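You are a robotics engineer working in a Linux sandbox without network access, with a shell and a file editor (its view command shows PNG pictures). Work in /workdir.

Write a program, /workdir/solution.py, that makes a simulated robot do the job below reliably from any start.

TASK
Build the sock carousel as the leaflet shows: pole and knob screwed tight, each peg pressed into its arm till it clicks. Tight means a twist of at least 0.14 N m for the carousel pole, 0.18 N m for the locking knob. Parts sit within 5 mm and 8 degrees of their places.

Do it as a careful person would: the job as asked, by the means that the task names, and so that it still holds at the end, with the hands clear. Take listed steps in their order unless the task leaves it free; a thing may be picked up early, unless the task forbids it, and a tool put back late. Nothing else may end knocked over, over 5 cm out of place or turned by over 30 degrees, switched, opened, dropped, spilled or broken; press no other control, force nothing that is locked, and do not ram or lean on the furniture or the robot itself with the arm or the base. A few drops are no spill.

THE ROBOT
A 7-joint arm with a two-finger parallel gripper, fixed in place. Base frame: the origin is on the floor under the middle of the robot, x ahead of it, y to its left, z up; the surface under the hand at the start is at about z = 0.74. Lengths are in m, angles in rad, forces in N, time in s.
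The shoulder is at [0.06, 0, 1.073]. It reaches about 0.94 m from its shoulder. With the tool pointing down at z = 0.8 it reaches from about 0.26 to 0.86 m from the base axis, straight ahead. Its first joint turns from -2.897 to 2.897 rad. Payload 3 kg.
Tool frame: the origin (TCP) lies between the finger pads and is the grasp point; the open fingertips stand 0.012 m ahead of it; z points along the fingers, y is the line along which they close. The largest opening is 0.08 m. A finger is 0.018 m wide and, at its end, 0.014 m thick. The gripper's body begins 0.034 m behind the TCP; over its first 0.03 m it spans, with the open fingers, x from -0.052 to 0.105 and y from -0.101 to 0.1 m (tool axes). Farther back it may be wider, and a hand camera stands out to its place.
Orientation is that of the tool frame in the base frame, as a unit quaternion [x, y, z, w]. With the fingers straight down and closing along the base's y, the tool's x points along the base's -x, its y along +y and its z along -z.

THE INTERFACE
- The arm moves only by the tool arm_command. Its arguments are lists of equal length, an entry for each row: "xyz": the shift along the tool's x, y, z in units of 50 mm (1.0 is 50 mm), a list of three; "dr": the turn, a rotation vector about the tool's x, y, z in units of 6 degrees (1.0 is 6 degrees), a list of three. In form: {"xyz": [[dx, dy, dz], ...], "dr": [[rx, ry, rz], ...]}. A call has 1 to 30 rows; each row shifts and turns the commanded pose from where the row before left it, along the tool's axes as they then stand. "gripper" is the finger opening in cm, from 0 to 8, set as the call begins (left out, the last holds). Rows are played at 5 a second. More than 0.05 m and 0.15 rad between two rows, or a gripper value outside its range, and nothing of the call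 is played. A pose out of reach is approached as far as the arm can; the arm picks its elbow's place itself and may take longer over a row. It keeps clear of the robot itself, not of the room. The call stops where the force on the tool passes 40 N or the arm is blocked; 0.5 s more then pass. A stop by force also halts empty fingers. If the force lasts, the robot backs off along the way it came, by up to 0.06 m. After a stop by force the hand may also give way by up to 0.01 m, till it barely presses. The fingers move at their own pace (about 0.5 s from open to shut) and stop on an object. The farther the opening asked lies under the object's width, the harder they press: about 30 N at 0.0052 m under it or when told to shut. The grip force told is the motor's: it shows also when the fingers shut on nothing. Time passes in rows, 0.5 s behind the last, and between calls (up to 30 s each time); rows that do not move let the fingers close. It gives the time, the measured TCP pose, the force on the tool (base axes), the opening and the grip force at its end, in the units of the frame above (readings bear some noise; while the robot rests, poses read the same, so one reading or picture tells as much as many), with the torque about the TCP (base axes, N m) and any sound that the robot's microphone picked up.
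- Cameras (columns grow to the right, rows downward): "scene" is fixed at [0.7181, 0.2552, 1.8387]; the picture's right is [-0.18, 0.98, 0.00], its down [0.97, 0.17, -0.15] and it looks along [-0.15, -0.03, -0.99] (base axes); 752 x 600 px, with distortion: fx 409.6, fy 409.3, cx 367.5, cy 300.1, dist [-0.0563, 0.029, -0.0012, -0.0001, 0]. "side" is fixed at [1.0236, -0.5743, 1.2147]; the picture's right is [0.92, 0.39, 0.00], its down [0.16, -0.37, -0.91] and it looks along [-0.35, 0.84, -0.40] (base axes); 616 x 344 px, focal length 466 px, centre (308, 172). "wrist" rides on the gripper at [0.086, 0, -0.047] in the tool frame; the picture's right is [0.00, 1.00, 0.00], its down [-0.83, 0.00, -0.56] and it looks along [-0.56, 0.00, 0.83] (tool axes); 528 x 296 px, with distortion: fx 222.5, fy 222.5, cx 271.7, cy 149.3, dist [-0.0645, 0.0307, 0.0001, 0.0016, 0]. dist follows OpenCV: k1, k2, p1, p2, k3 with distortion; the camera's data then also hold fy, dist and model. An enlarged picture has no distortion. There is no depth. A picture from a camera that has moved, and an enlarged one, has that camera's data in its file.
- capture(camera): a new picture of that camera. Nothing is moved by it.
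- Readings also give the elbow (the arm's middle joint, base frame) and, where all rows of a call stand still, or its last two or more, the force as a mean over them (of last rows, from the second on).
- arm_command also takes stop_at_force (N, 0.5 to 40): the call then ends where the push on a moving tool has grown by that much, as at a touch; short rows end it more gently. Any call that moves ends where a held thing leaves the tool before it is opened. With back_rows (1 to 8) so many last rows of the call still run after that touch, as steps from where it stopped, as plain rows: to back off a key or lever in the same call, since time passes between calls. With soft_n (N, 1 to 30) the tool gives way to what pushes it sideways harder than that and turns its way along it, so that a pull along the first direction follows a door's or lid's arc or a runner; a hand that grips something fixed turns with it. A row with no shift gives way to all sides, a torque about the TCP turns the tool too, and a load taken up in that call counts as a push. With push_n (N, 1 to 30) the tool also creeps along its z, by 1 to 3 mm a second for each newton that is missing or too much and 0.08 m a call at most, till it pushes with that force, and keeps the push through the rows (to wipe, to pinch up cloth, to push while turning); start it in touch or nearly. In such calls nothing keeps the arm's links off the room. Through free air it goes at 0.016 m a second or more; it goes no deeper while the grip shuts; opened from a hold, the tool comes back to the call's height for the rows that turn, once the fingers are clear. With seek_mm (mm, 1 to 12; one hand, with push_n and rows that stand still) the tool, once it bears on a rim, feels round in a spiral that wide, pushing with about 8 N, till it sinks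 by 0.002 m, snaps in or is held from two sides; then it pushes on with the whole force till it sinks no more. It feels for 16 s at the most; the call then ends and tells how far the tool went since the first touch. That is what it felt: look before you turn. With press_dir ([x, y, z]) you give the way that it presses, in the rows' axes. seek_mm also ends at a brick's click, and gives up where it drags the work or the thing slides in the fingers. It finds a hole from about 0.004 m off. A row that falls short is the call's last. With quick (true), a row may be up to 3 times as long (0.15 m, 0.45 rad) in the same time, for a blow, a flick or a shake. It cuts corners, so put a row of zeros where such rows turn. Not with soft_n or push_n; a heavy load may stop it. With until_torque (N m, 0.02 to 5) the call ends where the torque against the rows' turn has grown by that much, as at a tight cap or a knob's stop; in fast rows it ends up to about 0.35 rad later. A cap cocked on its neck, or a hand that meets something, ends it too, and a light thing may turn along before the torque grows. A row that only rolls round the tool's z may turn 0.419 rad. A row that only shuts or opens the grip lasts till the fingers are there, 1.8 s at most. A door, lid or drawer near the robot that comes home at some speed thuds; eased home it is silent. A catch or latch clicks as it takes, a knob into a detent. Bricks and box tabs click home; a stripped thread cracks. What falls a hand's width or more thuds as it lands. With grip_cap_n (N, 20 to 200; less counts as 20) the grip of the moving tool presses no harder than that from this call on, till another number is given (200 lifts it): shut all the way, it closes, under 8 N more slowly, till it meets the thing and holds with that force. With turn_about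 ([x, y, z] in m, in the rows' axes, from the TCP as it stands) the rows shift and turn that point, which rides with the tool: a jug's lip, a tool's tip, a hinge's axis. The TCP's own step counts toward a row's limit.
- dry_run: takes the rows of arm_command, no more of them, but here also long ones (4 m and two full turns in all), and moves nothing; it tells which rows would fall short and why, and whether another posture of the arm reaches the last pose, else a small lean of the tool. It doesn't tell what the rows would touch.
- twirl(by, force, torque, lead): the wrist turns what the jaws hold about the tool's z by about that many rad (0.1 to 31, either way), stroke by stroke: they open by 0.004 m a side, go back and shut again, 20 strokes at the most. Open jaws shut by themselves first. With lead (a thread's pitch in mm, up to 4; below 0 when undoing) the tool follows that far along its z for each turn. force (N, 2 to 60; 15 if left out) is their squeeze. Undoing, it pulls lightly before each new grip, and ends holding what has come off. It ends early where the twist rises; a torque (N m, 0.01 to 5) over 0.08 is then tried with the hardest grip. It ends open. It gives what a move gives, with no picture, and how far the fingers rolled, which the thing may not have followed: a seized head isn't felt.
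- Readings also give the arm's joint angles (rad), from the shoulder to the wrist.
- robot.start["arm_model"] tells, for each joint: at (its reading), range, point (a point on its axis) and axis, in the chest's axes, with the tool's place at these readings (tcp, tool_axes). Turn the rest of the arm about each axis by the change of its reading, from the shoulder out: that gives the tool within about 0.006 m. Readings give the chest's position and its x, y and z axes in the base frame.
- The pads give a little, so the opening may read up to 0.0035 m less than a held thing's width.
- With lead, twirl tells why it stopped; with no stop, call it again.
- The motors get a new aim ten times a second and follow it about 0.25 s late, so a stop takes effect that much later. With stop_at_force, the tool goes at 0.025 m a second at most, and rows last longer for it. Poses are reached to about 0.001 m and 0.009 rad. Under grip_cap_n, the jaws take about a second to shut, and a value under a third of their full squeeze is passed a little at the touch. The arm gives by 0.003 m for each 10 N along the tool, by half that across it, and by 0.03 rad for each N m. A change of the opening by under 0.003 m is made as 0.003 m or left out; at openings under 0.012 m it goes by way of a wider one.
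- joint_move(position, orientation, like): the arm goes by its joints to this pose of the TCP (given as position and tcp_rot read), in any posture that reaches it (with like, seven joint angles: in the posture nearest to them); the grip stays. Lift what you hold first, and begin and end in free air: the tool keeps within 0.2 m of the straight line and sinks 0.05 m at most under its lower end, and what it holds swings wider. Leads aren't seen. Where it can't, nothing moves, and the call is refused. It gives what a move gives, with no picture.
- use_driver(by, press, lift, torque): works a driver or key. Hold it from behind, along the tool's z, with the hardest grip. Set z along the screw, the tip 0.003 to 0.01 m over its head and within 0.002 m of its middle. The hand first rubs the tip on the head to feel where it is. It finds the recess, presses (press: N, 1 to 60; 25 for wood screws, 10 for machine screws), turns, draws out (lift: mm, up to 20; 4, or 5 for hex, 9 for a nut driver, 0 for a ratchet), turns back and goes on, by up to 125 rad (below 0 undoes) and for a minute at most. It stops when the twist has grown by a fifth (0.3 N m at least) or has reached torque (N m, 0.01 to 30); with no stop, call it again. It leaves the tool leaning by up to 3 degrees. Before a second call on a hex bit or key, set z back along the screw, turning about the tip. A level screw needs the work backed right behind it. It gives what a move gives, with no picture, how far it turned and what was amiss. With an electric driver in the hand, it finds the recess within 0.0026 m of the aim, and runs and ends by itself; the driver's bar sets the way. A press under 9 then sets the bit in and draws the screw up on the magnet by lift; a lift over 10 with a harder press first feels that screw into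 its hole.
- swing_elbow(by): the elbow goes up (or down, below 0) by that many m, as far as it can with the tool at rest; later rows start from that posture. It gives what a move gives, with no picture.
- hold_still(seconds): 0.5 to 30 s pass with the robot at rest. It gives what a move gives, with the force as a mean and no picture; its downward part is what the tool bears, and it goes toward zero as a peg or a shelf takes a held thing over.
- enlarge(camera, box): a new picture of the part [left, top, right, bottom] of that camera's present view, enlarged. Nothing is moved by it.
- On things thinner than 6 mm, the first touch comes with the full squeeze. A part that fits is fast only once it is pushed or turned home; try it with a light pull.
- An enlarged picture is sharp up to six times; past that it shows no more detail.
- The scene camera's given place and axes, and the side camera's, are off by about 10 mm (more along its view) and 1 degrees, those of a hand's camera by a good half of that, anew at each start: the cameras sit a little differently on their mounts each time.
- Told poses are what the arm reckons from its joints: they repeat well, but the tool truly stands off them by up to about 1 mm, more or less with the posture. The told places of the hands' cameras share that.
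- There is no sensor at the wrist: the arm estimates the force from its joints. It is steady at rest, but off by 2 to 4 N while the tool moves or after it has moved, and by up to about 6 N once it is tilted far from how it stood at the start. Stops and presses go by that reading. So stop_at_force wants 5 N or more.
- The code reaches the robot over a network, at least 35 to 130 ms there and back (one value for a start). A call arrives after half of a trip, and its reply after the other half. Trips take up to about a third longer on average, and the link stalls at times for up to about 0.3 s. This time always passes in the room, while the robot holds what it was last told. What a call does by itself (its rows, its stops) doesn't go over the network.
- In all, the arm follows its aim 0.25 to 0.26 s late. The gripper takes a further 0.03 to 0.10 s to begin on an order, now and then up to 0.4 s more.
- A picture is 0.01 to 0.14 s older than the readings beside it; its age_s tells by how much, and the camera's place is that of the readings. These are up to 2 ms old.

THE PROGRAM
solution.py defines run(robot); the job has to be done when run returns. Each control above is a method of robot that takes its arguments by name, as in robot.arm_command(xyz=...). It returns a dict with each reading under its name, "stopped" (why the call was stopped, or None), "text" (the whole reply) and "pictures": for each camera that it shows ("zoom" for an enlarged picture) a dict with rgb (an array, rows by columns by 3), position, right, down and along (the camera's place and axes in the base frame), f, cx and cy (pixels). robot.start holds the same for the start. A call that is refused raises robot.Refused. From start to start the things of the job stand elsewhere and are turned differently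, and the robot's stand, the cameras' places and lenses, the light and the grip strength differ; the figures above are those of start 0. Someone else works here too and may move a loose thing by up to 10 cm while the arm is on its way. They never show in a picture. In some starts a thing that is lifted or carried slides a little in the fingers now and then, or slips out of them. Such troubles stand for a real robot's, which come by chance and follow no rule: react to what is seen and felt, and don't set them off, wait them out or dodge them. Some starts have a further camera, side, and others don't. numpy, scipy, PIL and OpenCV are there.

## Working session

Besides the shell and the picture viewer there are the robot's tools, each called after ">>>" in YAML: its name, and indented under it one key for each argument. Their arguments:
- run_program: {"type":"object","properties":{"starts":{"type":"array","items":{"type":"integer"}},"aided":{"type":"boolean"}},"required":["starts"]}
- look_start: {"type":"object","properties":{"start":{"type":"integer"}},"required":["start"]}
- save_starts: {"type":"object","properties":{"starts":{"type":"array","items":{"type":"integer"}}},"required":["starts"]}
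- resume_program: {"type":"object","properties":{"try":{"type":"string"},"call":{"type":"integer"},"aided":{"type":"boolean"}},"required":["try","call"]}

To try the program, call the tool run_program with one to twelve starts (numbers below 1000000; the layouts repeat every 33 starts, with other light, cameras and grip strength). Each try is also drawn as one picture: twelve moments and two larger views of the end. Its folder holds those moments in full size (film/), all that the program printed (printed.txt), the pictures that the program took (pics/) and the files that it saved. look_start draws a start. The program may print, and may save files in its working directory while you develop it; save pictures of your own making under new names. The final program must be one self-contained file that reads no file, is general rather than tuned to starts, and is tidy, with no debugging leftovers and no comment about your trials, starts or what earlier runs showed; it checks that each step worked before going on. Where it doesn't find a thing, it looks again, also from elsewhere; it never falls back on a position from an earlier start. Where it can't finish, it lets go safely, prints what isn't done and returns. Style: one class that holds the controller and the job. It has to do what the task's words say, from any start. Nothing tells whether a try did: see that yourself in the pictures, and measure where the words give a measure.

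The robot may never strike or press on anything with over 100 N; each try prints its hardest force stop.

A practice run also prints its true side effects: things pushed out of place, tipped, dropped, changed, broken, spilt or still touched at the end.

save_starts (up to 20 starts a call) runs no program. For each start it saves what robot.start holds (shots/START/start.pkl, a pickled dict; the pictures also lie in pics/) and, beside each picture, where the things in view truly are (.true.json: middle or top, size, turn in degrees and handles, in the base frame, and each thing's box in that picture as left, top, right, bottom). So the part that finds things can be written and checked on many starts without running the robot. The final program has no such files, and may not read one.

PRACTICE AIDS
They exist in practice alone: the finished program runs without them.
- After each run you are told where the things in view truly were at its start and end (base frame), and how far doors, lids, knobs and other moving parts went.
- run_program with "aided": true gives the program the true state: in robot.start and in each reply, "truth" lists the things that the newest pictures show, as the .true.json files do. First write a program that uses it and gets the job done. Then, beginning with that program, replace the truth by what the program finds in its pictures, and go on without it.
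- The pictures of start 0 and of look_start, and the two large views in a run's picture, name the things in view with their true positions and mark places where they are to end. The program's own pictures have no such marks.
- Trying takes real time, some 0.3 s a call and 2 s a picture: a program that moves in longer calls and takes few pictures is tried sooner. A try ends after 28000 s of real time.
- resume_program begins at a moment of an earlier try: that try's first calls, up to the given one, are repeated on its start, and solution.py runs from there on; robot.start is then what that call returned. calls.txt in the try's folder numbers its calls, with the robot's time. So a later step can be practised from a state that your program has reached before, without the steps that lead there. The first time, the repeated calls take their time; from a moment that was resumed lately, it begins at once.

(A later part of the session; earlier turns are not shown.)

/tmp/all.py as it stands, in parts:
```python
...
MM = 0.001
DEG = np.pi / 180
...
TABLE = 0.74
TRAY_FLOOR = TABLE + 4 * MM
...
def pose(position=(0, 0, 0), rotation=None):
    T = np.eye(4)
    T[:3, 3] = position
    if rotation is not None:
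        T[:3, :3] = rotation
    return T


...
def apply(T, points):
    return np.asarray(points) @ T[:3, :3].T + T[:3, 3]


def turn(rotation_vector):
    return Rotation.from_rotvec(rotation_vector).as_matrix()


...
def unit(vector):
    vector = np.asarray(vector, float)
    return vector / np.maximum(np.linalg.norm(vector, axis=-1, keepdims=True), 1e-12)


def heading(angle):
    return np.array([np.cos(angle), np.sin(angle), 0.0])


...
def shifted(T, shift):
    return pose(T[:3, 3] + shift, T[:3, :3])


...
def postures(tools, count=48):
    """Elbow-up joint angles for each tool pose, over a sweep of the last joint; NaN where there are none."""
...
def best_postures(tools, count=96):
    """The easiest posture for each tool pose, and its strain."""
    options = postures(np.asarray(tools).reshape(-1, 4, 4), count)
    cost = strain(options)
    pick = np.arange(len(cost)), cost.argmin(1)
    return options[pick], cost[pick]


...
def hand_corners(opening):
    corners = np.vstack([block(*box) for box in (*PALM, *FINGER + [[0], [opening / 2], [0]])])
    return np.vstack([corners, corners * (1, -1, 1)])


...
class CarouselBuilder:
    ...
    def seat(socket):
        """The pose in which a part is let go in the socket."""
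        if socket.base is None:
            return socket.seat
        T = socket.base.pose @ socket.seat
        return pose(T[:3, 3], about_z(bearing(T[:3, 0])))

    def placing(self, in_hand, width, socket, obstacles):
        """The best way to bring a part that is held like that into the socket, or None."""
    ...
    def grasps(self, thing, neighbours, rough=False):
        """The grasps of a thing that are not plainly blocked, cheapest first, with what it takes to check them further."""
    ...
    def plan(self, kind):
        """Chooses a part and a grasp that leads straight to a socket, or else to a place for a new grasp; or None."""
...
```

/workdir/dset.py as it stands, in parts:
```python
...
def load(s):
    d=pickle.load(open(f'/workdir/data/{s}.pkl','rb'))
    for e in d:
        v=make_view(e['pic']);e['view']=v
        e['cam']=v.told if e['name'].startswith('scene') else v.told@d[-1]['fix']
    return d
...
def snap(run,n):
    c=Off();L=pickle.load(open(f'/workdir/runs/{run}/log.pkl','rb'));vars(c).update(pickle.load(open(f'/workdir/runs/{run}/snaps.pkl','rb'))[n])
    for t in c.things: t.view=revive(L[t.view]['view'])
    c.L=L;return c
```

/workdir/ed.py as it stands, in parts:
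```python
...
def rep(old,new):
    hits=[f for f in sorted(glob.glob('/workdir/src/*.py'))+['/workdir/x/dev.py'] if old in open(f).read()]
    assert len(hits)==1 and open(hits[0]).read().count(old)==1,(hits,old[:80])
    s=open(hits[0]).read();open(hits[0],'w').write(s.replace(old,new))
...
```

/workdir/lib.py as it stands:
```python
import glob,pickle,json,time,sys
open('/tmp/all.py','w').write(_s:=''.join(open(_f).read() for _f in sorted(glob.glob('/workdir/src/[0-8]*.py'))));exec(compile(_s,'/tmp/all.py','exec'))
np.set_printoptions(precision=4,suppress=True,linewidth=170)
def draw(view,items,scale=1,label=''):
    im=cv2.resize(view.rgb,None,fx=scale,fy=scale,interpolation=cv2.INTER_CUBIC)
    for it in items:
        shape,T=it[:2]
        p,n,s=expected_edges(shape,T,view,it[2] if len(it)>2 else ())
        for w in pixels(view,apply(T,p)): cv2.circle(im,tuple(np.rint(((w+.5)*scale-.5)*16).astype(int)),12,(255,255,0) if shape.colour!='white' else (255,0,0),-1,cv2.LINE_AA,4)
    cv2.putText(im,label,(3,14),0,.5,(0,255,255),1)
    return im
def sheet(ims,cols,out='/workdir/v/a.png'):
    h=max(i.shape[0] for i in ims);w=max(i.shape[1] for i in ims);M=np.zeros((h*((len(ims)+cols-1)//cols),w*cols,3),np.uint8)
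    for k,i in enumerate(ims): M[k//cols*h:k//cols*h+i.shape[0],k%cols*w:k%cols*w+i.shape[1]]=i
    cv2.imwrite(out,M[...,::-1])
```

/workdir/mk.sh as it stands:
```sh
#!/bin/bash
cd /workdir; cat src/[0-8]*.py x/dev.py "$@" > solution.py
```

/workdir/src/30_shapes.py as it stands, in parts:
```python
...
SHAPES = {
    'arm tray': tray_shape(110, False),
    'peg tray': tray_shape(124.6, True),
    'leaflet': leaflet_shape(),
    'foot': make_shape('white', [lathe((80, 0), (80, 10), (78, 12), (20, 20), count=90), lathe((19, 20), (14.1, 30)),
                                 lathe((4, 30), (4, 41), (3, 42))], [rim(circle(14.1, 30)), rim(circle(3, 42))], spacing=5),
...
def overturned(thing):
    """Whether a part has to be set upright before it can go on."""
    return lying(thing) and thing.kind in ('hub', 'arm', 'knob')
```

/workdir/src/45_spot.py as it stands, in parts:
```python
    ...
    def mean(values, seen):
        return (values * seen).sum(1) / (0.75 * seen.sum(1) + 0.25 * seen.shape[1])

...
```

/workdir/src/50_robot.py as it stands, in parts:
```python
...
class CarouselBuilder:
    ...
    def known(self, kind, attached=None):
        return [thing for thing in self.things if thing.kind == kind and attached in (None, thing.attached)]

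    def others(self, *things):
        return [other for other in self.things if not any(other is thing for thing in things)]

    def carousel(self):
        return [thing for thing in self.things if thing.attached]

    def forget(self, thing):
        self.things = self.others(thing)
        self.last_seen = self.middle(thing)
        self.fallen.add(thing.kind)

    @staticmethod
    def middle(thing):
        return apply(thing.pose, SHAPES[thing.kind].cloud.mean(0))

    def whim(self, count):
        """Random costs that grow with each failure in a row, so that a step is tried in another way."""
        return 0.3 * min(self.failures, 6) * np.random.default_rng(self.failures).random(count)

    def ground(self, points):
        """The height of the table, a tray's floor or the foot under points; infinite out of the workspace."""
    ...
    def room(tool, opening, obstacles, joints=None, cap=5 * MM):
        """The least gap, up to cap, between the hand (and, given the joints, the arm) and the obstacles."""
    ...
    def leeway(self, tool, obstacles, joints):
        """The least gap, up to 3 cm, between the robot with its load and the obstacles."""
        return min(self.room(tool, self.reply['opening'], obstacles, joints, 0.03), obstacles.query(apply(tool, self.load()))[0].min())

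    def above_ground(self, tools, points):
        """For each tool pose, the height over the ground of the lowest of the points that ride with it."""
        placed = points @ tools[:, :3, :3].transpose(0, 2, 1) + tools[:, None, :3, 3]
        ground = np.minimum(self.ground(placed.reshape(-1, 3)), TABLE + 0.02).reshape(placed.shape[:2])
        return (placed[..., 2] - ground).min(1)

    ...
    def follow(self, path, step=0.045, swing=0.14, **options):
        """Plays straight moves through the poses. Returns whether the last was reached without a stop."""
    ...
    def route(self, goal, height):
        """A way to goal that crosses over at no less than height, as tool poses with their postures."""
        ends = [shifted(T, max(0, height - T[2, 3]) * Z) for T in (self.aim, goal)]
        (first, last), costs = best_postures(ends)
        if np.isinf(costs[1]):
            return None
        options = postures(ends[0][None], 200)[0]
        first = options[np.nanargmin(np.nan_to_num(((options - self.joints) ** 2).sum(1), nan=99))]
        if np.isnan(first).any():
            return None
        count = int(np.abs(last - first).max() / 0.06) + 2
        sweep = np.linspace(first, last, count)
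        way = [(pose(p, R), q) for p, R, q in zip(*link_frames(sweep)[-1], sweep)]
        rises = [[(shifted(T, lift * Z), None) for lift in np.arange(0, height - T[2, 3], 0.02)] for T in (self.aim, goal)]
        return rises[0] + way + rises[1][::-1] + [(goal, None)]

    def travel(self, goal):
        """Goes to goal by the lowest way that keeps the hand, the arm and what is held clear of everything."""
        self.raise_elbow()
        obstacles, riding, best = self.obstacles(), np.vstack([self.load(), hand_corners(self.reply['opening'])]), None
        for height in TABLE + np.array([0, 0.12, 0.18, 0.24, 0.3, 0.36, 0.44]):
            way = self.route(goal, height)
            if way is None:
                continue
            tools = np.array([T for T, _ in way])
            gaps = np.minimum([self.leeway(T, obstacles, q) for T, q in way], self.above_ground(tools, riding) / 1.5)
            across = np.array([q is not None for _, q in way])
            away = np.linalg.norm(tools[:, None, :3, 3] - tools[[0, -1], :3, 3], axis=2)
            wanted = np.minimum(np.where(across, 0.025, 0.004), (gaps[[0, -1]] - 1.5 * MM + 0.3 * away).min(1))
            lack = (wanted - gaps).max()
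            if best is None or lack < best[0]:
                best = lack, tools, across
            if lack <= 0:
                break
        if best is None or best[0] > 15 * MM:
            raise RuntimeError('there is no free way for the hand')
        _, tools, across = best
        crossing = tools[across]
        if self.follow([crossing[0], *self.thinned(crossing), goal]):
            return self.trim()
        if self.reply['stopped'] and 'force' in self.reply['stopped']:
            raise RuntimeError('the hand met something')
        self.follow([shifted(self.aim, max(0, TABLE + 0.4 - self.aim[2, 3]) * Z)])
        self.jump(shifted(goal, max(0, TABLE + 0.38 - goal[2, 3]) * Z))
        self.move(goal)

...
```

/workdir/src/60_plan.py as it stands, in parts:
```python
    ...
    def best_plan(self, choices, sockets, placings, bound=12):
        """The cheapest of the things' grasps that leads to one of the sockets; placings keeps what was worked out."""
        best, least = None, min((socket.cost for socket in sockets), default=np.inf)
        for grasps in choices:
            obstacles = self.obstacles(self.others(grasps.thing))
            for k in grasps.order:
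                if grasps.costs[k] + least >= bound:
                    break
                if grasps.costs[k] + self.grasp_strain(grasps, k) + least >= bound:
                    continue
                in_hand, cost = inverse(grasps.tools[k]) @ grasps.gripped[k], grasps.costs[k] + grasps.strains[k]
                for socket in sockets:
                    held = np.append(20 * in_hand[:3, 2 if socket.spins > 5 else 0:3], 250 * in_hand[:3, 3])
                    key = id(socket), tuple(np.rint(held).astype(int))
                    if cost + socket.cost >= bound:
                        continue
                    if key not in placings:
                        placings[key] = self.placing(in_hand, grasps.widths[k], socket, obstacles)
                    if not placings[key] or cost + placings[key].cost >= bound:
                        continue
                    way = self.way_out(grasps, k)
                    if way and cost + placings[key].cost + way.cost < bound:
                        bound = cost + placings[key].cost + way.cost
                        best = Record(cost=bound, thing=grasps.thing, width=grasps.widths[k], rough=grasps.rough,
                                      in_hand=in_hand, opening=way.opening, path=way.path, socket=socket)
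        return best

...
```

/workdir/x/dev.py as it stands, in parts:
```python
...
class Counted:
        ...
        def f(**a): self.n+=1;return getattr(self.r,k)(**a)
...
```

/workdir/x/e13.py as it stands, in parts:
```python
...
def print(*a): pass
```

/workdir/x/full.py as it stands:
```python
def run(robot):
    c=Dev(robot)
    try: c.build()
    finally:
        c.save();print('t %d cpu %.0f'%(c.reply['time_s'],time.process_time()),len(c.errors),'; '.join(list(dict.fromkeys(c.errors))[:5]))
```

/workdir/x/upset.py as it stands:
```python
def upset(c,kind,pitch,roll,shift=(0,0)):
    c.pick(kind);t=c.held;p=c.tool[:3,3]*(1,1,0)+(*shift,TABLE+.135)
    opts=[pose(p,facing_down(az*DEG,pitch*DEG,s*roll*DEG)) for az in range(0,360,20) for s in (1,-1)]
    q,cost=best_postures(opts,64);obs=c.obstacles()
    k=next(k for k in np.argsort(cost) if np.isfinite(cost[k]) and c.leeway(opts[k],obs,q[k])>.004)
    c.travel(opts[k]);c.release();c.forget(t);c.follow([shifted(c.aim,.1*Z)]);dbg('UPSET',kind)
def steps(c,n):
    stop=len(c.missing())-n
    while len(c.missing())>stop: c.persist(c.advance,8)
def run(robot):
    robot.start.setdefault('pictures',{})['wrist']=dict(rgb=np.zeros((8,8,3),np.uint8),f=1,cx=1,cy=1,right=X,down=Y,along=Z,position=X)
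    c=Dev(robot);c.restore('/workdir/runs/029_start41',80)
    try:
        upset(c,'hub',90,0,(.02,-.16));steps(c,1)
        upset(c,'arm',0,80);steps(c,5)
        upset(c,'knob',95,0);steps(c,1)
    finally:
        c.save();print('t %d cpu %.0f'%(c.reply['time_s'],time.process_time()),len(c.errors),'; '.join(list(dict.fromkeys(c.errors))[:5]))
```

```bash
cd /workdir && cat dset.py && cat a2.py | head -30 && cat > a3.py <<'E'
from dset import *
import dset
c=snap('030_start41',145)
import lib
from lib import *
print(c.joints, c.aim)
p=c.plan('arm');goal=p.path[-1]
obstacles, riding = c.obstacles(), np.vstack([c.load(), hand_corners(c.reply['opening'])])
for height in TABLE + np.array([0, 0.12, 0.18, 0.24, 0.3, 0.36, 0.44]):
    way=c.route(goal,height)
    if way is None: print(height,None);continue
    tools = np.array([T for T, _ in way])
    gaps = np.minimum([c.leeway(T, obstacles, q) for T, q in way], c.above_ground(tools, riding) / 1.5)
    print(height,np.round(gaps*1e3))
E
OMP_NUM_THREADS=1 python3 a3.py
```

```text
from lib import *
def load(s):
    d=pickle.load(open(f'/workdir/data/{s}.pkl','rb'))
    for e in d:
        v=make_view(e['pic']);e['view']=v
        e['cam']=v.told if e['name'].startswith('scene') else v.told@d[-1]['fix']
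    return d
def get(d,name):
    r=[e for e in d if e['name']==name];return r[0] if r else None
def truth(d):
    th={}
    for e in d:
        for t in e['truth'] or []: th[(t['name'],tuple(t['centre']))]=t
    return list(th.values())
def alltruth(s):
    import ortho
    th={}
    for t in ortho.things(s)+truth(load(s)): th[(t['name'],tuple(np.round(t['centre'],2)))]=t
    return list(th.values())
MOUNT=pose([.0863,-.0003,-.0466],np.array([[0,1,0],[-.8269,0,-.5623],[-.5623,0,.8269]]).T)
class Off(CarouselBuilder):
    def __init__(self,err=np.eye(4)):
        self.fallen=set();self.things=[];self.sockets=[];self.held=None;self.failures=0;self.tray_home=None;self.early_tries=5;self.aim=pose((.5,.3,1.1),facing_down(np.pi));self.wide=Record(f=222.5,centre=np.array([271.,149]),size=np.array([528,296]));self.camera_error=err;self.mount=MOUNT
def revive(v,opening=80):
    v.smooth=cv2.GaussianBlur(v.rgb.astype(np.float32),(0,0),.8)
    if not hasattr(v,'fingers'): v.fingers=make_shape('black',finger_solids(opening,1)+finger_solids(opening,-1),spacing=50)
    return v
CENTRE={'arm':(.083,0,.011),'pole':(0,0,.086),'peg':(0,0,.03),'hub':(0,0,.02),'knob':(0,0,.016),'foot':(0,0,.021),'leaflet':(0,0,.133),'arm tray':(0,0,.006),'peg tray':(0,0,.027)}
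NAMES={'arm':'carousel arm','pole':'carousel pole','peg':'swivel peg','hub':'slotted hub','knob':'locking knob','foot':'weighted carousel foot','leaflet':'leaflet','arm tray':'arm tray','peg tray':'peg tray'}
def compare(kind,T,th):
    c=apply(T,CENTRE[kind]);cand=[t for t in th if NAMES[kind] in t['name']]
    if not cand: return 'notruth',0
    t=min(cand,key=lambda t:np.linalg.norm(c-t['centre']));d=(c-t['centre'])/MM
    tilt=np.arccos(T[2,2])/DEG;s='%s d%s'%(kind,np.round(d).astype(int).tolist())
    if kind in('arm','leaflet','arm tray','peg tray'): s+=' y%.0f'%wrapped(bearing(T[:3,0])/DEG-t['yaw'],180 if kind=='arm tray' else 360)
    if kind in('peg','pole'): s+=' t%.0f/%d'%(tilt,t['tilt'])
    return s,np.linalg.norm(d)
def fixtures(c,th):
    for k in FIXTURES:
        for t in th:
            if NAMES[k] in t['name']:
                T=pose(t['centre'][:2]+[TABLE],about_z(t['yaw']*DEG));c.things.append(Record(kind=k,pose=T,attached=False,view=None,failures=0));break
def snap(run,n):
    c=Off();L=pickle.load(open(f'/workdir/runs/{run}/log.pkl','rb'));vars(c).update(pickle.load(open(f'/workdir/runs/{run}/snaps.pkl','rb'))[n])
    for t in c.things: t.view=revive(L[t.view]['view'])
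    c.L=L;return c
from dset import *
ims=[]
for k in (73,79,81,64):
    c=snap('028_start8',283);c.fallen={'arm'};c.things=c.others(*c.known('arm',False));v=revive(c.L[k]['view']);c.observe(v,['arm'])
    ims.append(draw(v,[(OUTLINES['arm'],T) for _,T in c.bodies(v,c.known('arm',False))[1:]]+c.bodies(v,c.known('leaflet'))[1:],1,str(k)))
    if k==81: e=evidence(v,'arm',c.camera(v))
f=lambda a:np.dstack([np.clip(a,0,255).astype(np.uint8)]*3)
sheet(ims+[f(e[...,0]*255),f(e[...,2]*255)],3)
[ 1.075  1.203  0.351  0.634 -0.166  2.737 -1.401] [[ 0.9396 -0.0585 -0.3373  0.2472]
 [-0.3423 -0.1613 -0.9256  0.4975]
 [-0.0003  0.9852 -0.1716  0.9825]
 [ 0.      0.      0.      1.    ]]
0.74 None
0.86 None
0.9199999999999999 None
0.98 None
1.04 None
1.1 None
1.18 None
```

```bash
cd /workdir && cat ed.py && cat > /tmp/e.py <<'E'
from ed import *
rep('src/50_robot.py','''        (first, last), costs = best_postures(ends)
        if np.isinf(costs[1]):
            return None
        options = postures(ends[0][None], 200)[0]
        first = options[np.nanargmin(np.nan_to_num(((options - self.joints) ** 2).sum(1), nan=99))]
        if np.isnan(first).any():
            return None
''','''        (last,), (cost,) = best_postures(ends[1])
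        if np.isinf(cost):
            return None
        options = postures(ends[0][None], 200)[0]
        first = options[np.nan_to_num(((options - self.joints) ** 2).sum(1), nan=99).argmin()]
        if np.isnan(first).any():  # the arm is too stretched to rise
            first, ends[0] = self.joints, self.aim
''')
rep('src/50_robot.py','''        rises = [[(shifted(T, lift * Z), None) for lift in np.arange(0, height - T[2, 3], 0.02)] for T in (self.aim, goal)]
''','''        rises = [[(shifted(T, lift * Z), None) for lift in np.arange(0, (end - T)[2, 3], 0.02)] for T, end in zip((self.aim, goal), ends)]
''')
rep('src/50_robot.py','''        if best is None or best[0] > 15 * MM:
            raise''','''        if best is None or best[0] > 15 * MM:
            self.back_off(obstacles)
            raise''')
rep('src/50_robot.py','''    @staticmethod
    def thinned(path):''','''    def back_off(self, obstacles):
        """Takes the hand a short way in the direction that leaves it the most room."""
        ways = [0.05 * unit(heading(angle) + rise * Z) for angle in np.arange(0, 360, 30) * DEG for rise in (0, 1)]
        paths = [[shifted(self.aim, part * way) for part in (0.15, 0.3, 0.5, 0.75, 1)] for way in ways]
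        paths = [path for path in paths if np.isfinite(best_postures(path[-1])[1][0])]
        gaps = np.array([[self.leeway(T, obstacles, None) for T in path] for path in paths])
        if paths:
            self.follow(paths[(3 * gaps.min(1) + gaps.mean(1)).argmax()][-1:], step=0.01, stop_at_force=9)

    @staticmethod
    def thinned(path):''')
E
PYTHONPATH=$PYTHONPATH:. python3 /tmp/e.py && ./mk.sh x/upset.py && OMP_NUM_THREADS=1 python3 a3.py
```

```text
import glob
def rep(old,new):
    hits=[f for f in sorted(glob.glob('/workdir/src/*.py'))+['/workdir/x/dev.py'] if old in open(f).read()]
    assert len(hits)==1 and open(hits[0]).read().count(old)==1,(hits,old[:80])
    s=open(hits[0]).read();open(hits[0],'w').write(s.replace(old,new))
def fun(name,new):
    """replace a whole function or method"""
    import re
    for f in sorted(glob.glob('/workdir/src/*.py')):
        s=open(f).read();m=re.search(r'^( *)def %s\('%name,s,re.M)
        if not m: continue
        lines=s[m.start():].split('\n');n=1;ind=len(m.group(1))
        while n<len(lines) and (not lines[n].strip() or len(lines[n])-len(lines[n].lstrip())>ind): n+=1
        while not lines[n-1].strip(): n-=1
        open(f,'w').write(s[:m.start()]+'\n'.join(([new.strip('\n')] if new else [])+lines[n+(0 if new else 1):]));return
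    raise KeyError(name)Traceback (most recent call last):
  File "/tmp/e.py", line 2, in <module>
    rep('src/50_robot.py','''        (first, last), costs = best_postures(ends)
    ~~~^^^^^^^^^^^^^^^^^^^^^^^^^^^^^^^^^^^^^^^^^^^^^^^^^^^^^^^^^^^^^^^^^^^^^^^^
            if np.isinf(costs[1]):
            ^^^^^^^^^^^^^^^^^^^^^^
    ...<11 lines>...
                first, ends[0] = self.joints, self.aim
                ^^^^^^^^^^^^^^^^^^^^^^^^^^^^^^^^^^^^^^
    ''')
    ^^^^
TypeError: rep() takes 2 positional arguments but 3 were given
```

```bash
cd /workdir && sed -i "s#rep('src/50_robot.py',#rep(#" /tmp/e.py && PYTHONPATH=$PYTHONPATH:. python3 /tmp/e.py && ./mk.sh x/upset.py && OMP_NUM_THREADS=1 python3 a3.py
```

```text
[ 1.075  1.203  0.351  0.634 -0.166  2.737 -1.401] [[ 0.9396 -0.0585 -0.3373  0.2472]
 [-0.3423 -0.1613 -0.9256  0.4975]
 [-0.0003  0.9852 -0.1716  0.9825]
 [ 0.      0.      0.      1.    ]]
0.74 [30. 30. 30. 30. 30. 30. 30. 30. 30. 30. 30. 30. 30. 30. 30. 30. 30. 30. 30. 30. 30. 30. 30. 30. 30. 30. 30. 30. 30. 30. 30. 30. 30. 30. 30. 30. 30. 30. 30. 30.]
0.86 [30. 30. 30. 30. 30. 30. 30. 30. 30. 30. 30. 30. 30. 30. 30. 30. 30. 30. 30. 30. 30. 30. 30. 30. 30. 30. 30. 30. 30. 30. 30. 30. 30. 30. 30. 30. 30. 30. 30. 30. 30. 30.]
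0.9199999999999999 [30. 30. 30. 30. 30. 30. 30. 30. 30. 30. 30. 30. 30. 30. 30. 30. 30. 30. 30. 30. 30. 30. 30. 30. 30. 30. 30. 30. 30. 30. 30. 30. 30. 30. 30. 30. 30. 30. 30. 30. 30. 30.]
0.98 [30. 30. 30. 30. 30. 30. 30. 30. 30. 30. 30. 30. 30. 30. 30. 30. 30. 30. 30. 30. 30. 30. 30. 30. 30. 30. 30. 30. 30. 30. 30. 30. 30. 30. 30. 30. 30. 30. 30. 30. 30. 30.
 30.]
1.04 [30. 30. 30. 30. 30. 30. 30. 30. 30. 30. 30. 30. 30. 30. 30. 30. 30. 30. 30. 30. 30. 30. 30. 30. 30. 30. 30. 30. 30. 30. 30. 30. 30. 30. 30. 30. 30. 30. 30. 30. 30. 30.
 30. 30. 30. 30.]
1.1 [30. 30. 30. 30. 30. 30. 30. 30. 30. 30. 30. 30. 30. 30. 30. 30. 30. 30. 30. 30. 30. 30. 30. 30. 30. 30. 30. 30. 30. 30. 30. 30. 30. 30. 30. 30. 30. 30. 30. 30. 30. 30.
 30. 30.]
1.18 [30. 30. 30. 30. 30. 30. 30. 30. 30. 30. 30. 30. 30. 30. 30. 30. 30. 30. 30. 30. 30. 30. 30. 30. 30. 30. 30. 30. 30. 30. 30. 30. 30. 30. 30. 30. 30. 30. 30. 30. 30. 30.
 30. 30. 30.]
```

>>> resume_program:
  try: "029_start41"
  call: 80

```text
start 41: the program ran to its end; ended at 1442 s after 352 calls; force stops 0; side effects: none; picture: runs/031_start41/film.png
truly, at the start (base frame, m): weighted carousel foot middle [0.51, 0.287, 0.761], turned 120.0 degrees; slotted hub middle [0.723, 0.342, 0.76], turned -131.0 degrees; carousel arm middle [0.164, 0.362, 0.755], turned -52.0 degrees; carousel arm middle [0.208, 0.397, 0.755], turned -52.0 degrees; carousel arm middle [0.251, 0.432, 0.755], turned -52.0 degrees; carousel arm middle [0.295, 0.467, 0.755], turned -52.0 degrees; carousel arm middle [0.339, 0.501, 0.755], turned -52.0 degrees; carousel pole middle [0.886, 0.16, 0.83], turned -33.0 degrees; locking knob middle [0.752, 0.097, 0.76], turned -108.0 degrees; swivel peg middle [0.632, 0.079,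 0.777], turned -33.0 degrees; swivel peg middle [0.675, 0.052, 0.777], turned -33.0 degrees; swivel peg middle [0.856, 0.059, 0.752], turned -115.0 degrees; swivel peg middle [0.839, 0.014, 0.753], turned 54.0 degrees; swivel peg middle [0.82, 0.136, 0.752], turned 121.0 degrees; green peg tray middle [0.773, 0.114, 0.767], turned -33.0 degrees
truly, at the end (base frame, m): weighted carousel foot middle [0.51, 0.286, 0.761], turned 120.0 degrees; slotted hub middle [0.51, 0.286, 0.91], turned 144.0 degrees; carousel arm middle [0.444, 0.335, 0.905], turned 144.0 degrees; carousel arm middle [0.535, 0.208, 0.904], turned -72.0 degrees; carousel arm middle [0.443, 0.239, 0.904], turned -145.0 degrees; carousel arm middle [0.593, 0.286, 0.904], turned 0.0 degrees; carousel arm middle [0.536, 0.364, 0.904], turned 72.0 degrees; carousel pole middle [0.51, 0.286, 0.856], turned -154.0 degrees; locking knob middle [0.51, 0.286, 0.933], turned -40.0 degrees; swivel peg middle [0.632, 0.079, 0.777], turned -33.0 degrees; swivel peg middle [0.675, 0.052, 0.777], turned -33.0 degrees; swivel peg middle [0.856, 0.059, 0.752], turned -115.0 degrees; swivel peg middle [0.839, 0.013, 0.752], turned 47.0 degrees; swivel peg middle [0.82, 0.136, 0.752], turned 121.0 degrees
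t 1441 cpu 2296 2 pick@474: the arm is not in the fingers; attach@1249: the knob could not be brought to the carousel
```

```bash
cd /workdir && grep -v "^   \.\|^look\|  fit\|> travel\|> observe\|> view_from\|> release" runs/031_start41/debug.txt | sed -n '/UPSET arm/,$p' | cut -c1-150 | awk 'NR<45 || /UPSET knob/{f=1} NR==45{f=0} /UPSET knob/{f=1} f' | head -130
```

```text
UPSET arm
@ 141 advance arm 0
> attach arm
> pick arm
> plan arm
  plan arm [294. 469. 753.] c0.5 slant 0 lean 0 w7 o21   2 in_hand [-50.1  -0.   13.7]
> plan arm
  plan arm [294. 469. 753.] c0.2 slant 0 lean 0 w7 o21   2 in_hand [-50.1   0.   13.7]
< pick cpu 3.4
> insert
> check_seated arm arm
< attach cpu 4.0
@ 166 advance arm 0
> attach arm
> pick arm
> plan arm
  plan arm [338. 504. 753.] c1.0 slant 0 lean 0 w7 o21   2 in_hand [50.1  0.  16.7]
> plan arm
  plan arm [337. 504. 753.] c0.4 slant 15 lean 0 w7 o21   2 in_hand [44.2  0.  30.2]
< pick cpu 4.2
> insert
> check_seated arm arm
< attach cpu 4.7
@ 186 advance arm 0
> attach arm
> pick arm
> plan arm
  plan arm [161. 363. 753.] c0.7 slant 0 lean 0 w7 o21   2 in_hand [-50.   -0.   13.9]
  found arm [224.4 564.6 749. ] tilt 97 merit 1.78
< observe cpu 3.6
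> plan arm
  plan arm [162. 364. 753.] c0.3 slant 0 lean 0 w7 o21   2 in_hand [-50.1   0.   13.7]
! pick RuntimeError('the arm is not in the fingers')
< pick cpu 4.1
< attach cpu 4.1
@ 193 advance arm 1
> attach arm
> pick arm
> plan arm
  plan arm [206. 399. 753.] c0.7 slant 0 lean 0 w7 o21   2 in_hand [-50.1  -0.   13.8]
  found arm [160.6 371.6 752.8] tilt 0 merit 1.91
< observe cpu 3.1
> plan arm
  plan arm [206. 399. 753.] c0.4 slant 0 lean 0 w7 o21   2 in_hand [-50.1   0.   13.7]
UPSET knob
@ 294 advance knob 0
> attach knob
> pick knob
  found knob [789.9  63.2 766. ] tilt 180 merit 1.99
> plan knob
  plan knob [790.  63. 766.] c5.9 slant 15 lean 0 w61 o75 rough stage 2 in_hand [-0.3  0.   2. ]
< plan cpu 127.2
> plan knob
  plan knob [788.  65. 767.] c5.8 slant 15 lean 0 w61 o75 rough stage 2 in_hand [-0.2  0.  -1. ]
< plan cpu 112.5
< pick cpu 241.7
> put_down
> pick knob
  found knob [278.4 481.1 754.1] tilt 0 merit 1.32
> plan knob
  plan knob [278. 481. 754.] c0.4 slant 0 lean 0 w38 o52   2 in_hand [ 0.  0. 22.]
  found knob [279.6 481.6 767. ] tilt 159 merit 1.76
> plan knob
  plan knob [280. 482. 767.] c5.1 slant 60 lean 0 w61 o75 rough stage 2 in_hand [1.  0.  2.8]
< plan cpu 555.0
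  found knob [279.1 481.5 754.1] tilt 0 merit 1.28
> plan knob
  plan knob [279. 482. 754.] c0.3 slant 0 lean 0 w38 o52   2 in_hand [ 0. -0. 22.]
  found knob [284.5 469.6 767.7] tilt 114 merit 1.27
> plan knob
  plan knob [284. 470. 768.] c2.6 slant 23 lean 0 w38 o52 rough stage 3 in_hand [-19.    0.    2.4]
< plan cpu 34.5
  found knob [280.9 480.7 754.1] tilt 0 merit 1.30
> plan knob
  plan knob [281. 481. 754.] c0.4 slant 0 lean 0 w38 o52   2 in_hand [ 0. -0. 22.]
  found knob [280.6 480.4 767.2] tilt 163 merit 1.89
> plan knob
  plan knob [281. 480. 767.] c5.2 slant 30 lean 0 w61 o75 rough stage 2 in_hand [-0.7  0.  -0.7]
< plan cpu 496.1
< pick cpu 1098.6
> put_down
> pick knob
  found knob [263.9 489.7 765.9] tilt 180 merit 1.84
> plan knob
  plan knob [264. 490. 766.] c5.6 slant 60 lean 0 w61 o75 rough stage 2 in_hand [0.9 0.  2.5]
< plan cpu 216.6
> plan knob
  plan knob [264. 490. 767.] c5.3 slant 60 lean 0 w61 o75 rough stage 2 in_hand [0.9 0.  2.5]
< plan cpu 222.7
< pick cpu 440.1
> put_down
> pick knob
  found knob [210.1 445.7 767.4] tilt 117 merit 1.39
> plan knob
  plan knob [210. 446. 767.] c2.9 slant 30 lean 0 w38 o52 rough stage 3 in_hand [-19.   -0.    9.5]
< plan cpu 29.1
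  found knob [215.8 449.2 768.8] tilt 115 merit 1.64
> plan knob
  plan knob [216. 449. 769.] c2.2 slant 30 lean 0 w38 o52 rough stage 3 in_hand [-18.9   0.    7.7]
< plan cpu 33.9
> plan knob
  plan knob [215. 448. 768.] c2.2 slant 23 lean 0 w38 o52 rough stage 3 in_hand [-19.    0.    2.7]
< plan cpu 36.5
< pick cpu 101.8
> put_down
! attach RuntimeError('the knob could not be brought to the carousel')
< attach cpu 1883.7
@ 390 advance knob 1
> attach knob
> pick knob
  found knob [273.1 508.5 754.1] tilt 0 merit 1.81
> plan knob
  plan knob [273. 508. 754.] c0.3 slant 0 lean 0 w38 o52   2 in_hand [-0. -0. 22.]
> plan knob
  plan knob [273. 508. 755.] c0.1 slant 0 lean 0 w38 o52   2 in_hand [ 0.1 -0.  22. ]
> insert
> check_seated knob knob
@ 412 advance knob 0
> screw_knob knob
> twirl knob 0.019 0.052
> twirl knob 0.019 0.052
> locate_carousel
```

View /workdir/runs/031_start41/film.png

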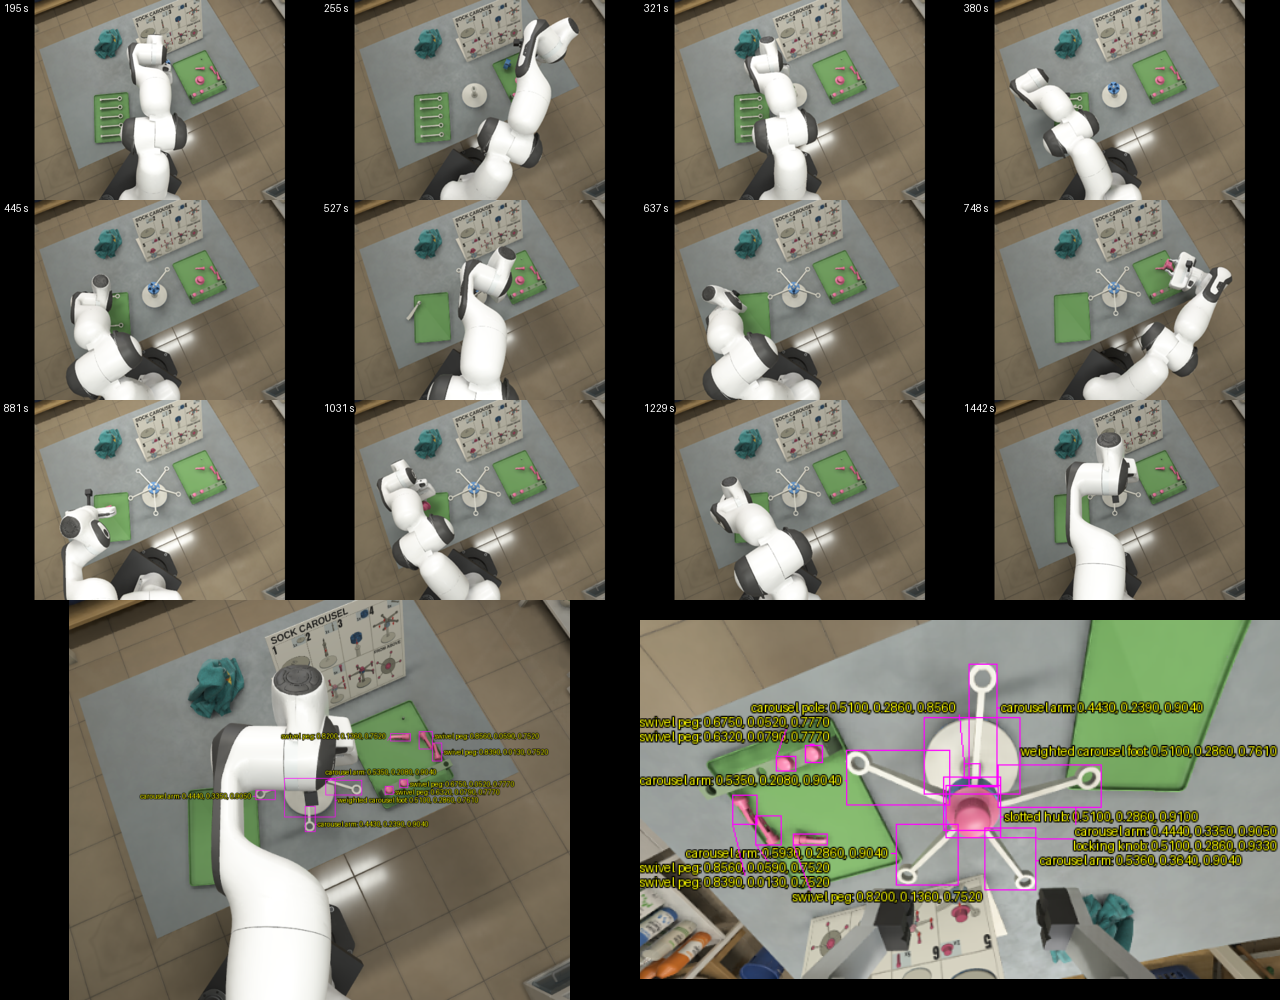

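```bash
cd /workdir && cat > /tmp/e.py <<'E'
from ed import *
rep('''                if grasps.costs[k] + least >= bound:
                    break
''','''                if grasps.costs[k] + least >= bound or best and overturned(grasps.thing) and len(placings) > enough:
                    break
''')
rep('''            obstacles = self.obstacles(self.others(grasps.thing))
            for k in grasps.order:''','''            obstacles, enough = self.obstacles(self.others(grasps.thing)), len(placings) + 90
            for k in grasps.order:''')
E
PYTHONPATH=$PYTHONPATH:. python3 /tmp/e.py && cat > a3.py <<'E'
from dset import *
import time
c=snap('031_start41',294)
c.fallen={'knob'}
import pickle
T=pose((.280,.482,.7785),turn(159*DEG*X))
k=Record(kind='knob',pose=T,attached=False,misses=[],view=None)
k.pose=shifted(T,(TRAY_FLOOR-apply(T,SHAPES['knob'].cloud)[:,2].min())*Z)
c.things=c.others(*c.known('knob'))+[k]
n=[0];f=c.righting
def g(*a):
    n[0]+=1;r=f(*a);return r
c.righting=g
t=time.time();p=c.plan('knob');T=p.path[0]
print(time.time()-t,n,p.cost,np.arccos(-T[2,2])/DEG)
pl=c.placing(p.in_hand,p.width,p.socket,c.obstacles(c.others(k)));print(np.arccos(pl.seat[2,2])/DEG)
E
OMP_NUM_THREADS=1 python3 a3.py; cat src/47_hand.py | sed -n 40,117p
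```

```text
19.984594583511353 [93] 6.0199804760236315 29.99999999999999
79.00000000000001

def inside_hand(points, openings):
    """Which of the points, given in the tool's axes, lie inside a hand with the matching opening."""
    x, y, z = np.ascontiguousarray(points.T)
    return np.any([(x0 < x) & (x < x1) & (y0 < side) & (side < y1) & (z0 < z) & (z < z1)
                   for boxes, side in ((PALM, np.abs(y)), (FINGER, np.abs(y) - openings / 2))
                   for (x0, x1), (y0, y1), (z0, z1) in boxes], axis=0)


def hand_corners(opening):
    corners = np.vstack([block(*box) for box in (*PALM, *FINGER + [[0], [opening / 2], [0]])])
    return np.vstack([corners, corners * (1, -1, 1)])


def square_pinches(kind, T):
    """Where the jaws close squarely on a part at pose T: the point, the azimuth of the tool's x, the width and a cost."""
    level = abs(T[2, 2]) < 0.9
    along = bearing(T[:3, 2] if level and kind != 'arm' else T[:3, 0])
    sites = SITES['arm on its side' if kind == 'arm' and abs(T[2, 1]) > 0.7 else kind]
    return [(apply(T, np.array(site) * MM), along + skew * DEG, width * MM, cost)
            for site, width, cost in sites for skew in range(0, 180, 180 if level or kind == 'arm' else 15)]


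def squaring(kind, T, jaws):
    """The turn, as a rotation vector, by which jaws that close along a direction square up a part at pose T."""
    own = jaws @ T[:3, :3]
    across = T[:3, :3] @ (own * ((np.abs(own) == np.abs(own).max()) if kind == 'arm' else (1, 1, 0)))
    return unit(np.cross(across, jaws)) * angle_between(across, jaws)


def rough_pinches(kind, T):
    """Likewise for a lying peg that is only to be moved: end to end, or askew."""
    along, cloud = bearing(T[:3, 2]), apply(T, SHAPES[kind].cloud)
    point = T[:3, 3] + 30 * MM * heading(along) + 2 * MM * Z
    pinches = [(point, along + (90 + skew) * DEG, 60 * MM, 1.3 + 0.05 * abs(skew)) for skew in (0, 7, -7)]
    for (site, _, cost), skew in itertools.product(SITES[kind], (15, -15, 30, -30, 45, -45)):
        point, azimuth = apply(T, np.array(site) * MM), along + skew * DEG
        across = (cloud - point) @ about_z(azimuth)
        span = across[np.abs(across[:, 0]) < 10 * MM, 1]
        point += (span.max() + span.min()) / 2 * heading(azimuth + np.pi / 2)
        pinches.append((point, azimuth, np.ptp(span), cost / 3 + 0.8 + abs(skew) / 35))
    return pinches


def make_grasps(kind, T, rough):
    """Tool poses that close on a part at pose T, with the part's width, its pose once gripped, and a cost."""
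    leans = (0, -10, 10) if rough else (0, -6, 6, -12, 12) if abs(T[2, 2]) < 0.9 or kind == 'arm' else (0,)
    slants = np.arange(-67.5, 68, 7.5) if abs(T[2, 2]) < 0.9 else np.arange(-90, 91, 15)
    backs = [(back, 0) for back in (0, 3, 6, 8.5, 10)]  # how far the TCP stays back along the fingers, and how far up
    backs = np.array(backs + [(0, 6), (0, 10), (6, 5)] * rough)[:, ::-1 if kind == 'peg' and T[2, 2] > 0.9 else 1]
    middle, tools, rows = apply(T, SHAPES[kind].cloud.mean(0)), [], []
    askew = rough and kind == 'peg'
    pinches = (rough_pinches if askew else square_pinches)(kind, T)
    for (point, azimuth, width, cost), flip, lean in itertools.product(pinches, (0, np.pi), leans):
        leaning = turn(lean * DEG * heading(azimuth))
        twist = np.zeros(3) if askew else squaring(kind, T, leaning @ heading(azimuth + np.pi / 2))
        gripped = pose(point, turn(twist)) @ pose(-point) @ T
        cost += 8 * np.linalg.norm((point - middle)[:2]) + 3 * np.linalg.norm(twist)
        fan = np.tile(pose(point), (len(slants), len(backs), 1, 1))
        fan[..., :3, :3] = (leaning @ facing_down(azimuth + flip) @ turn(np.outer(slants * DEG, Y)))[:, None]
        fan[..., :3, 3] += (backs[:, 1:] * Z - backs[:, :1] * fan[..., :3, 2]) * MM
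        tools.append(fan.reshape(-1, 4, 4))
        rows += [(width, gripped, cost + 0.004 * back ** 2) for back in backs.sum(1)] * len(slants)
    widths, gripped, costs = map(np.array, zip(*rows))
    return Record(tools=np.vstack(tools), widths=widths, gripped=gripped, costs=costs, rough=rough)


def awkwardness(tools, most_lean=0.35):
    """A cost for tool poses that slant or whose jaws are not level. Infinite if unfit or plainly out of reach."""
    slant, lean = np.arccos(np.clip(-tools[:, 2, 2], -1, 1)), np.abs(tools[:, 2, 1])
    wrist = tools[:, :3, 3] - 0.207 * tools[:, :3, 2] - SHOULDER
    along = (wrist * tools[:, :3, 2]).sum(1)
    stretch = np.hypot(along, np.linalg.norm(wrist - along[:, None] * tools[:, :3, 2], axis=1) - 0.088)
    return np.where((slant < 95 * DEG) & (lean < most_lean) & (stretch < 0.72), 0.5 * slant ** 2 + (lean / most_lean) ** 2, np.inf)


def tightness(gap):
    return 0.15 * max(0, 5 - gap / MM)
```

```bash
cd /workdir && sed -i 's/len(placings) + 90/len(placings) + 300/' src/60_plan.py && ./mk.sh x/full.py && python3 -c "import ast;ast.parse(open('solution.py').read())" && cat d.sh ev.sh s.sh
```

```text
#!/bin/bash
# d.sh RUN FROM_PATTERN N [all]
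f=/workdir/runs/$1/debug.txt
if [ -z "$4" ]; then awk -v p="$2" '$0~p{f=1} f' $f | grep -v "^   \.\|^> travel\|^> observe\|^> plan\|^< " | sed -e 's/  */ /g' | cut -c1-150 | head -$3
else awk -v p="$2" '$0~p{f=1} f' $f | grep -v "^> travel\|^> observe\|^> plan\|^< " | sed -e 's/  */ /g; s/, / /g; s/stops so far.*at 40 N//; s/the force on the tool changed.*/touch/' | cut -c1-170 | head -$3; fi
#!/bin/bash
# ev.sh PATTERN NLINES files
p=$1;k=$2;shift;shift
for f in "$@"; do grep -n "$p" $f | cut -d: -f1 | head -${M:-9} | while read n; do echo "== $(echo $f | cut -d/ -f2):$n $(head -$n $f | grep '  plan' | tail -1 | sed 's/  */ /g' | cut -c1-90) $(head -$n $f | grep '^> ' | tail -1)"; head -$n $f | grep "^   \." | tail -$k | sed -e 's/  */ /g; s/, / /g; s/ q \[[^]]*\]//; s/ Mz [-0-9.]*//; s/; the commanded.*//' | cut -c1-170; done; done
#!/bin/bash
# s.sh RUN from to
sed -n "$2,$3p" /workdir/runs/$1/debug.txt | grep -v "^> travel\|^> observe\|^> plan\|^< " | sed -e 's/  */ /g; s/, / /g; s/ q \[[^]]*\]//; s/the force on the tool changed.*/touch/; s/the tool went since the first touch/went/' | cut -c1-170
```

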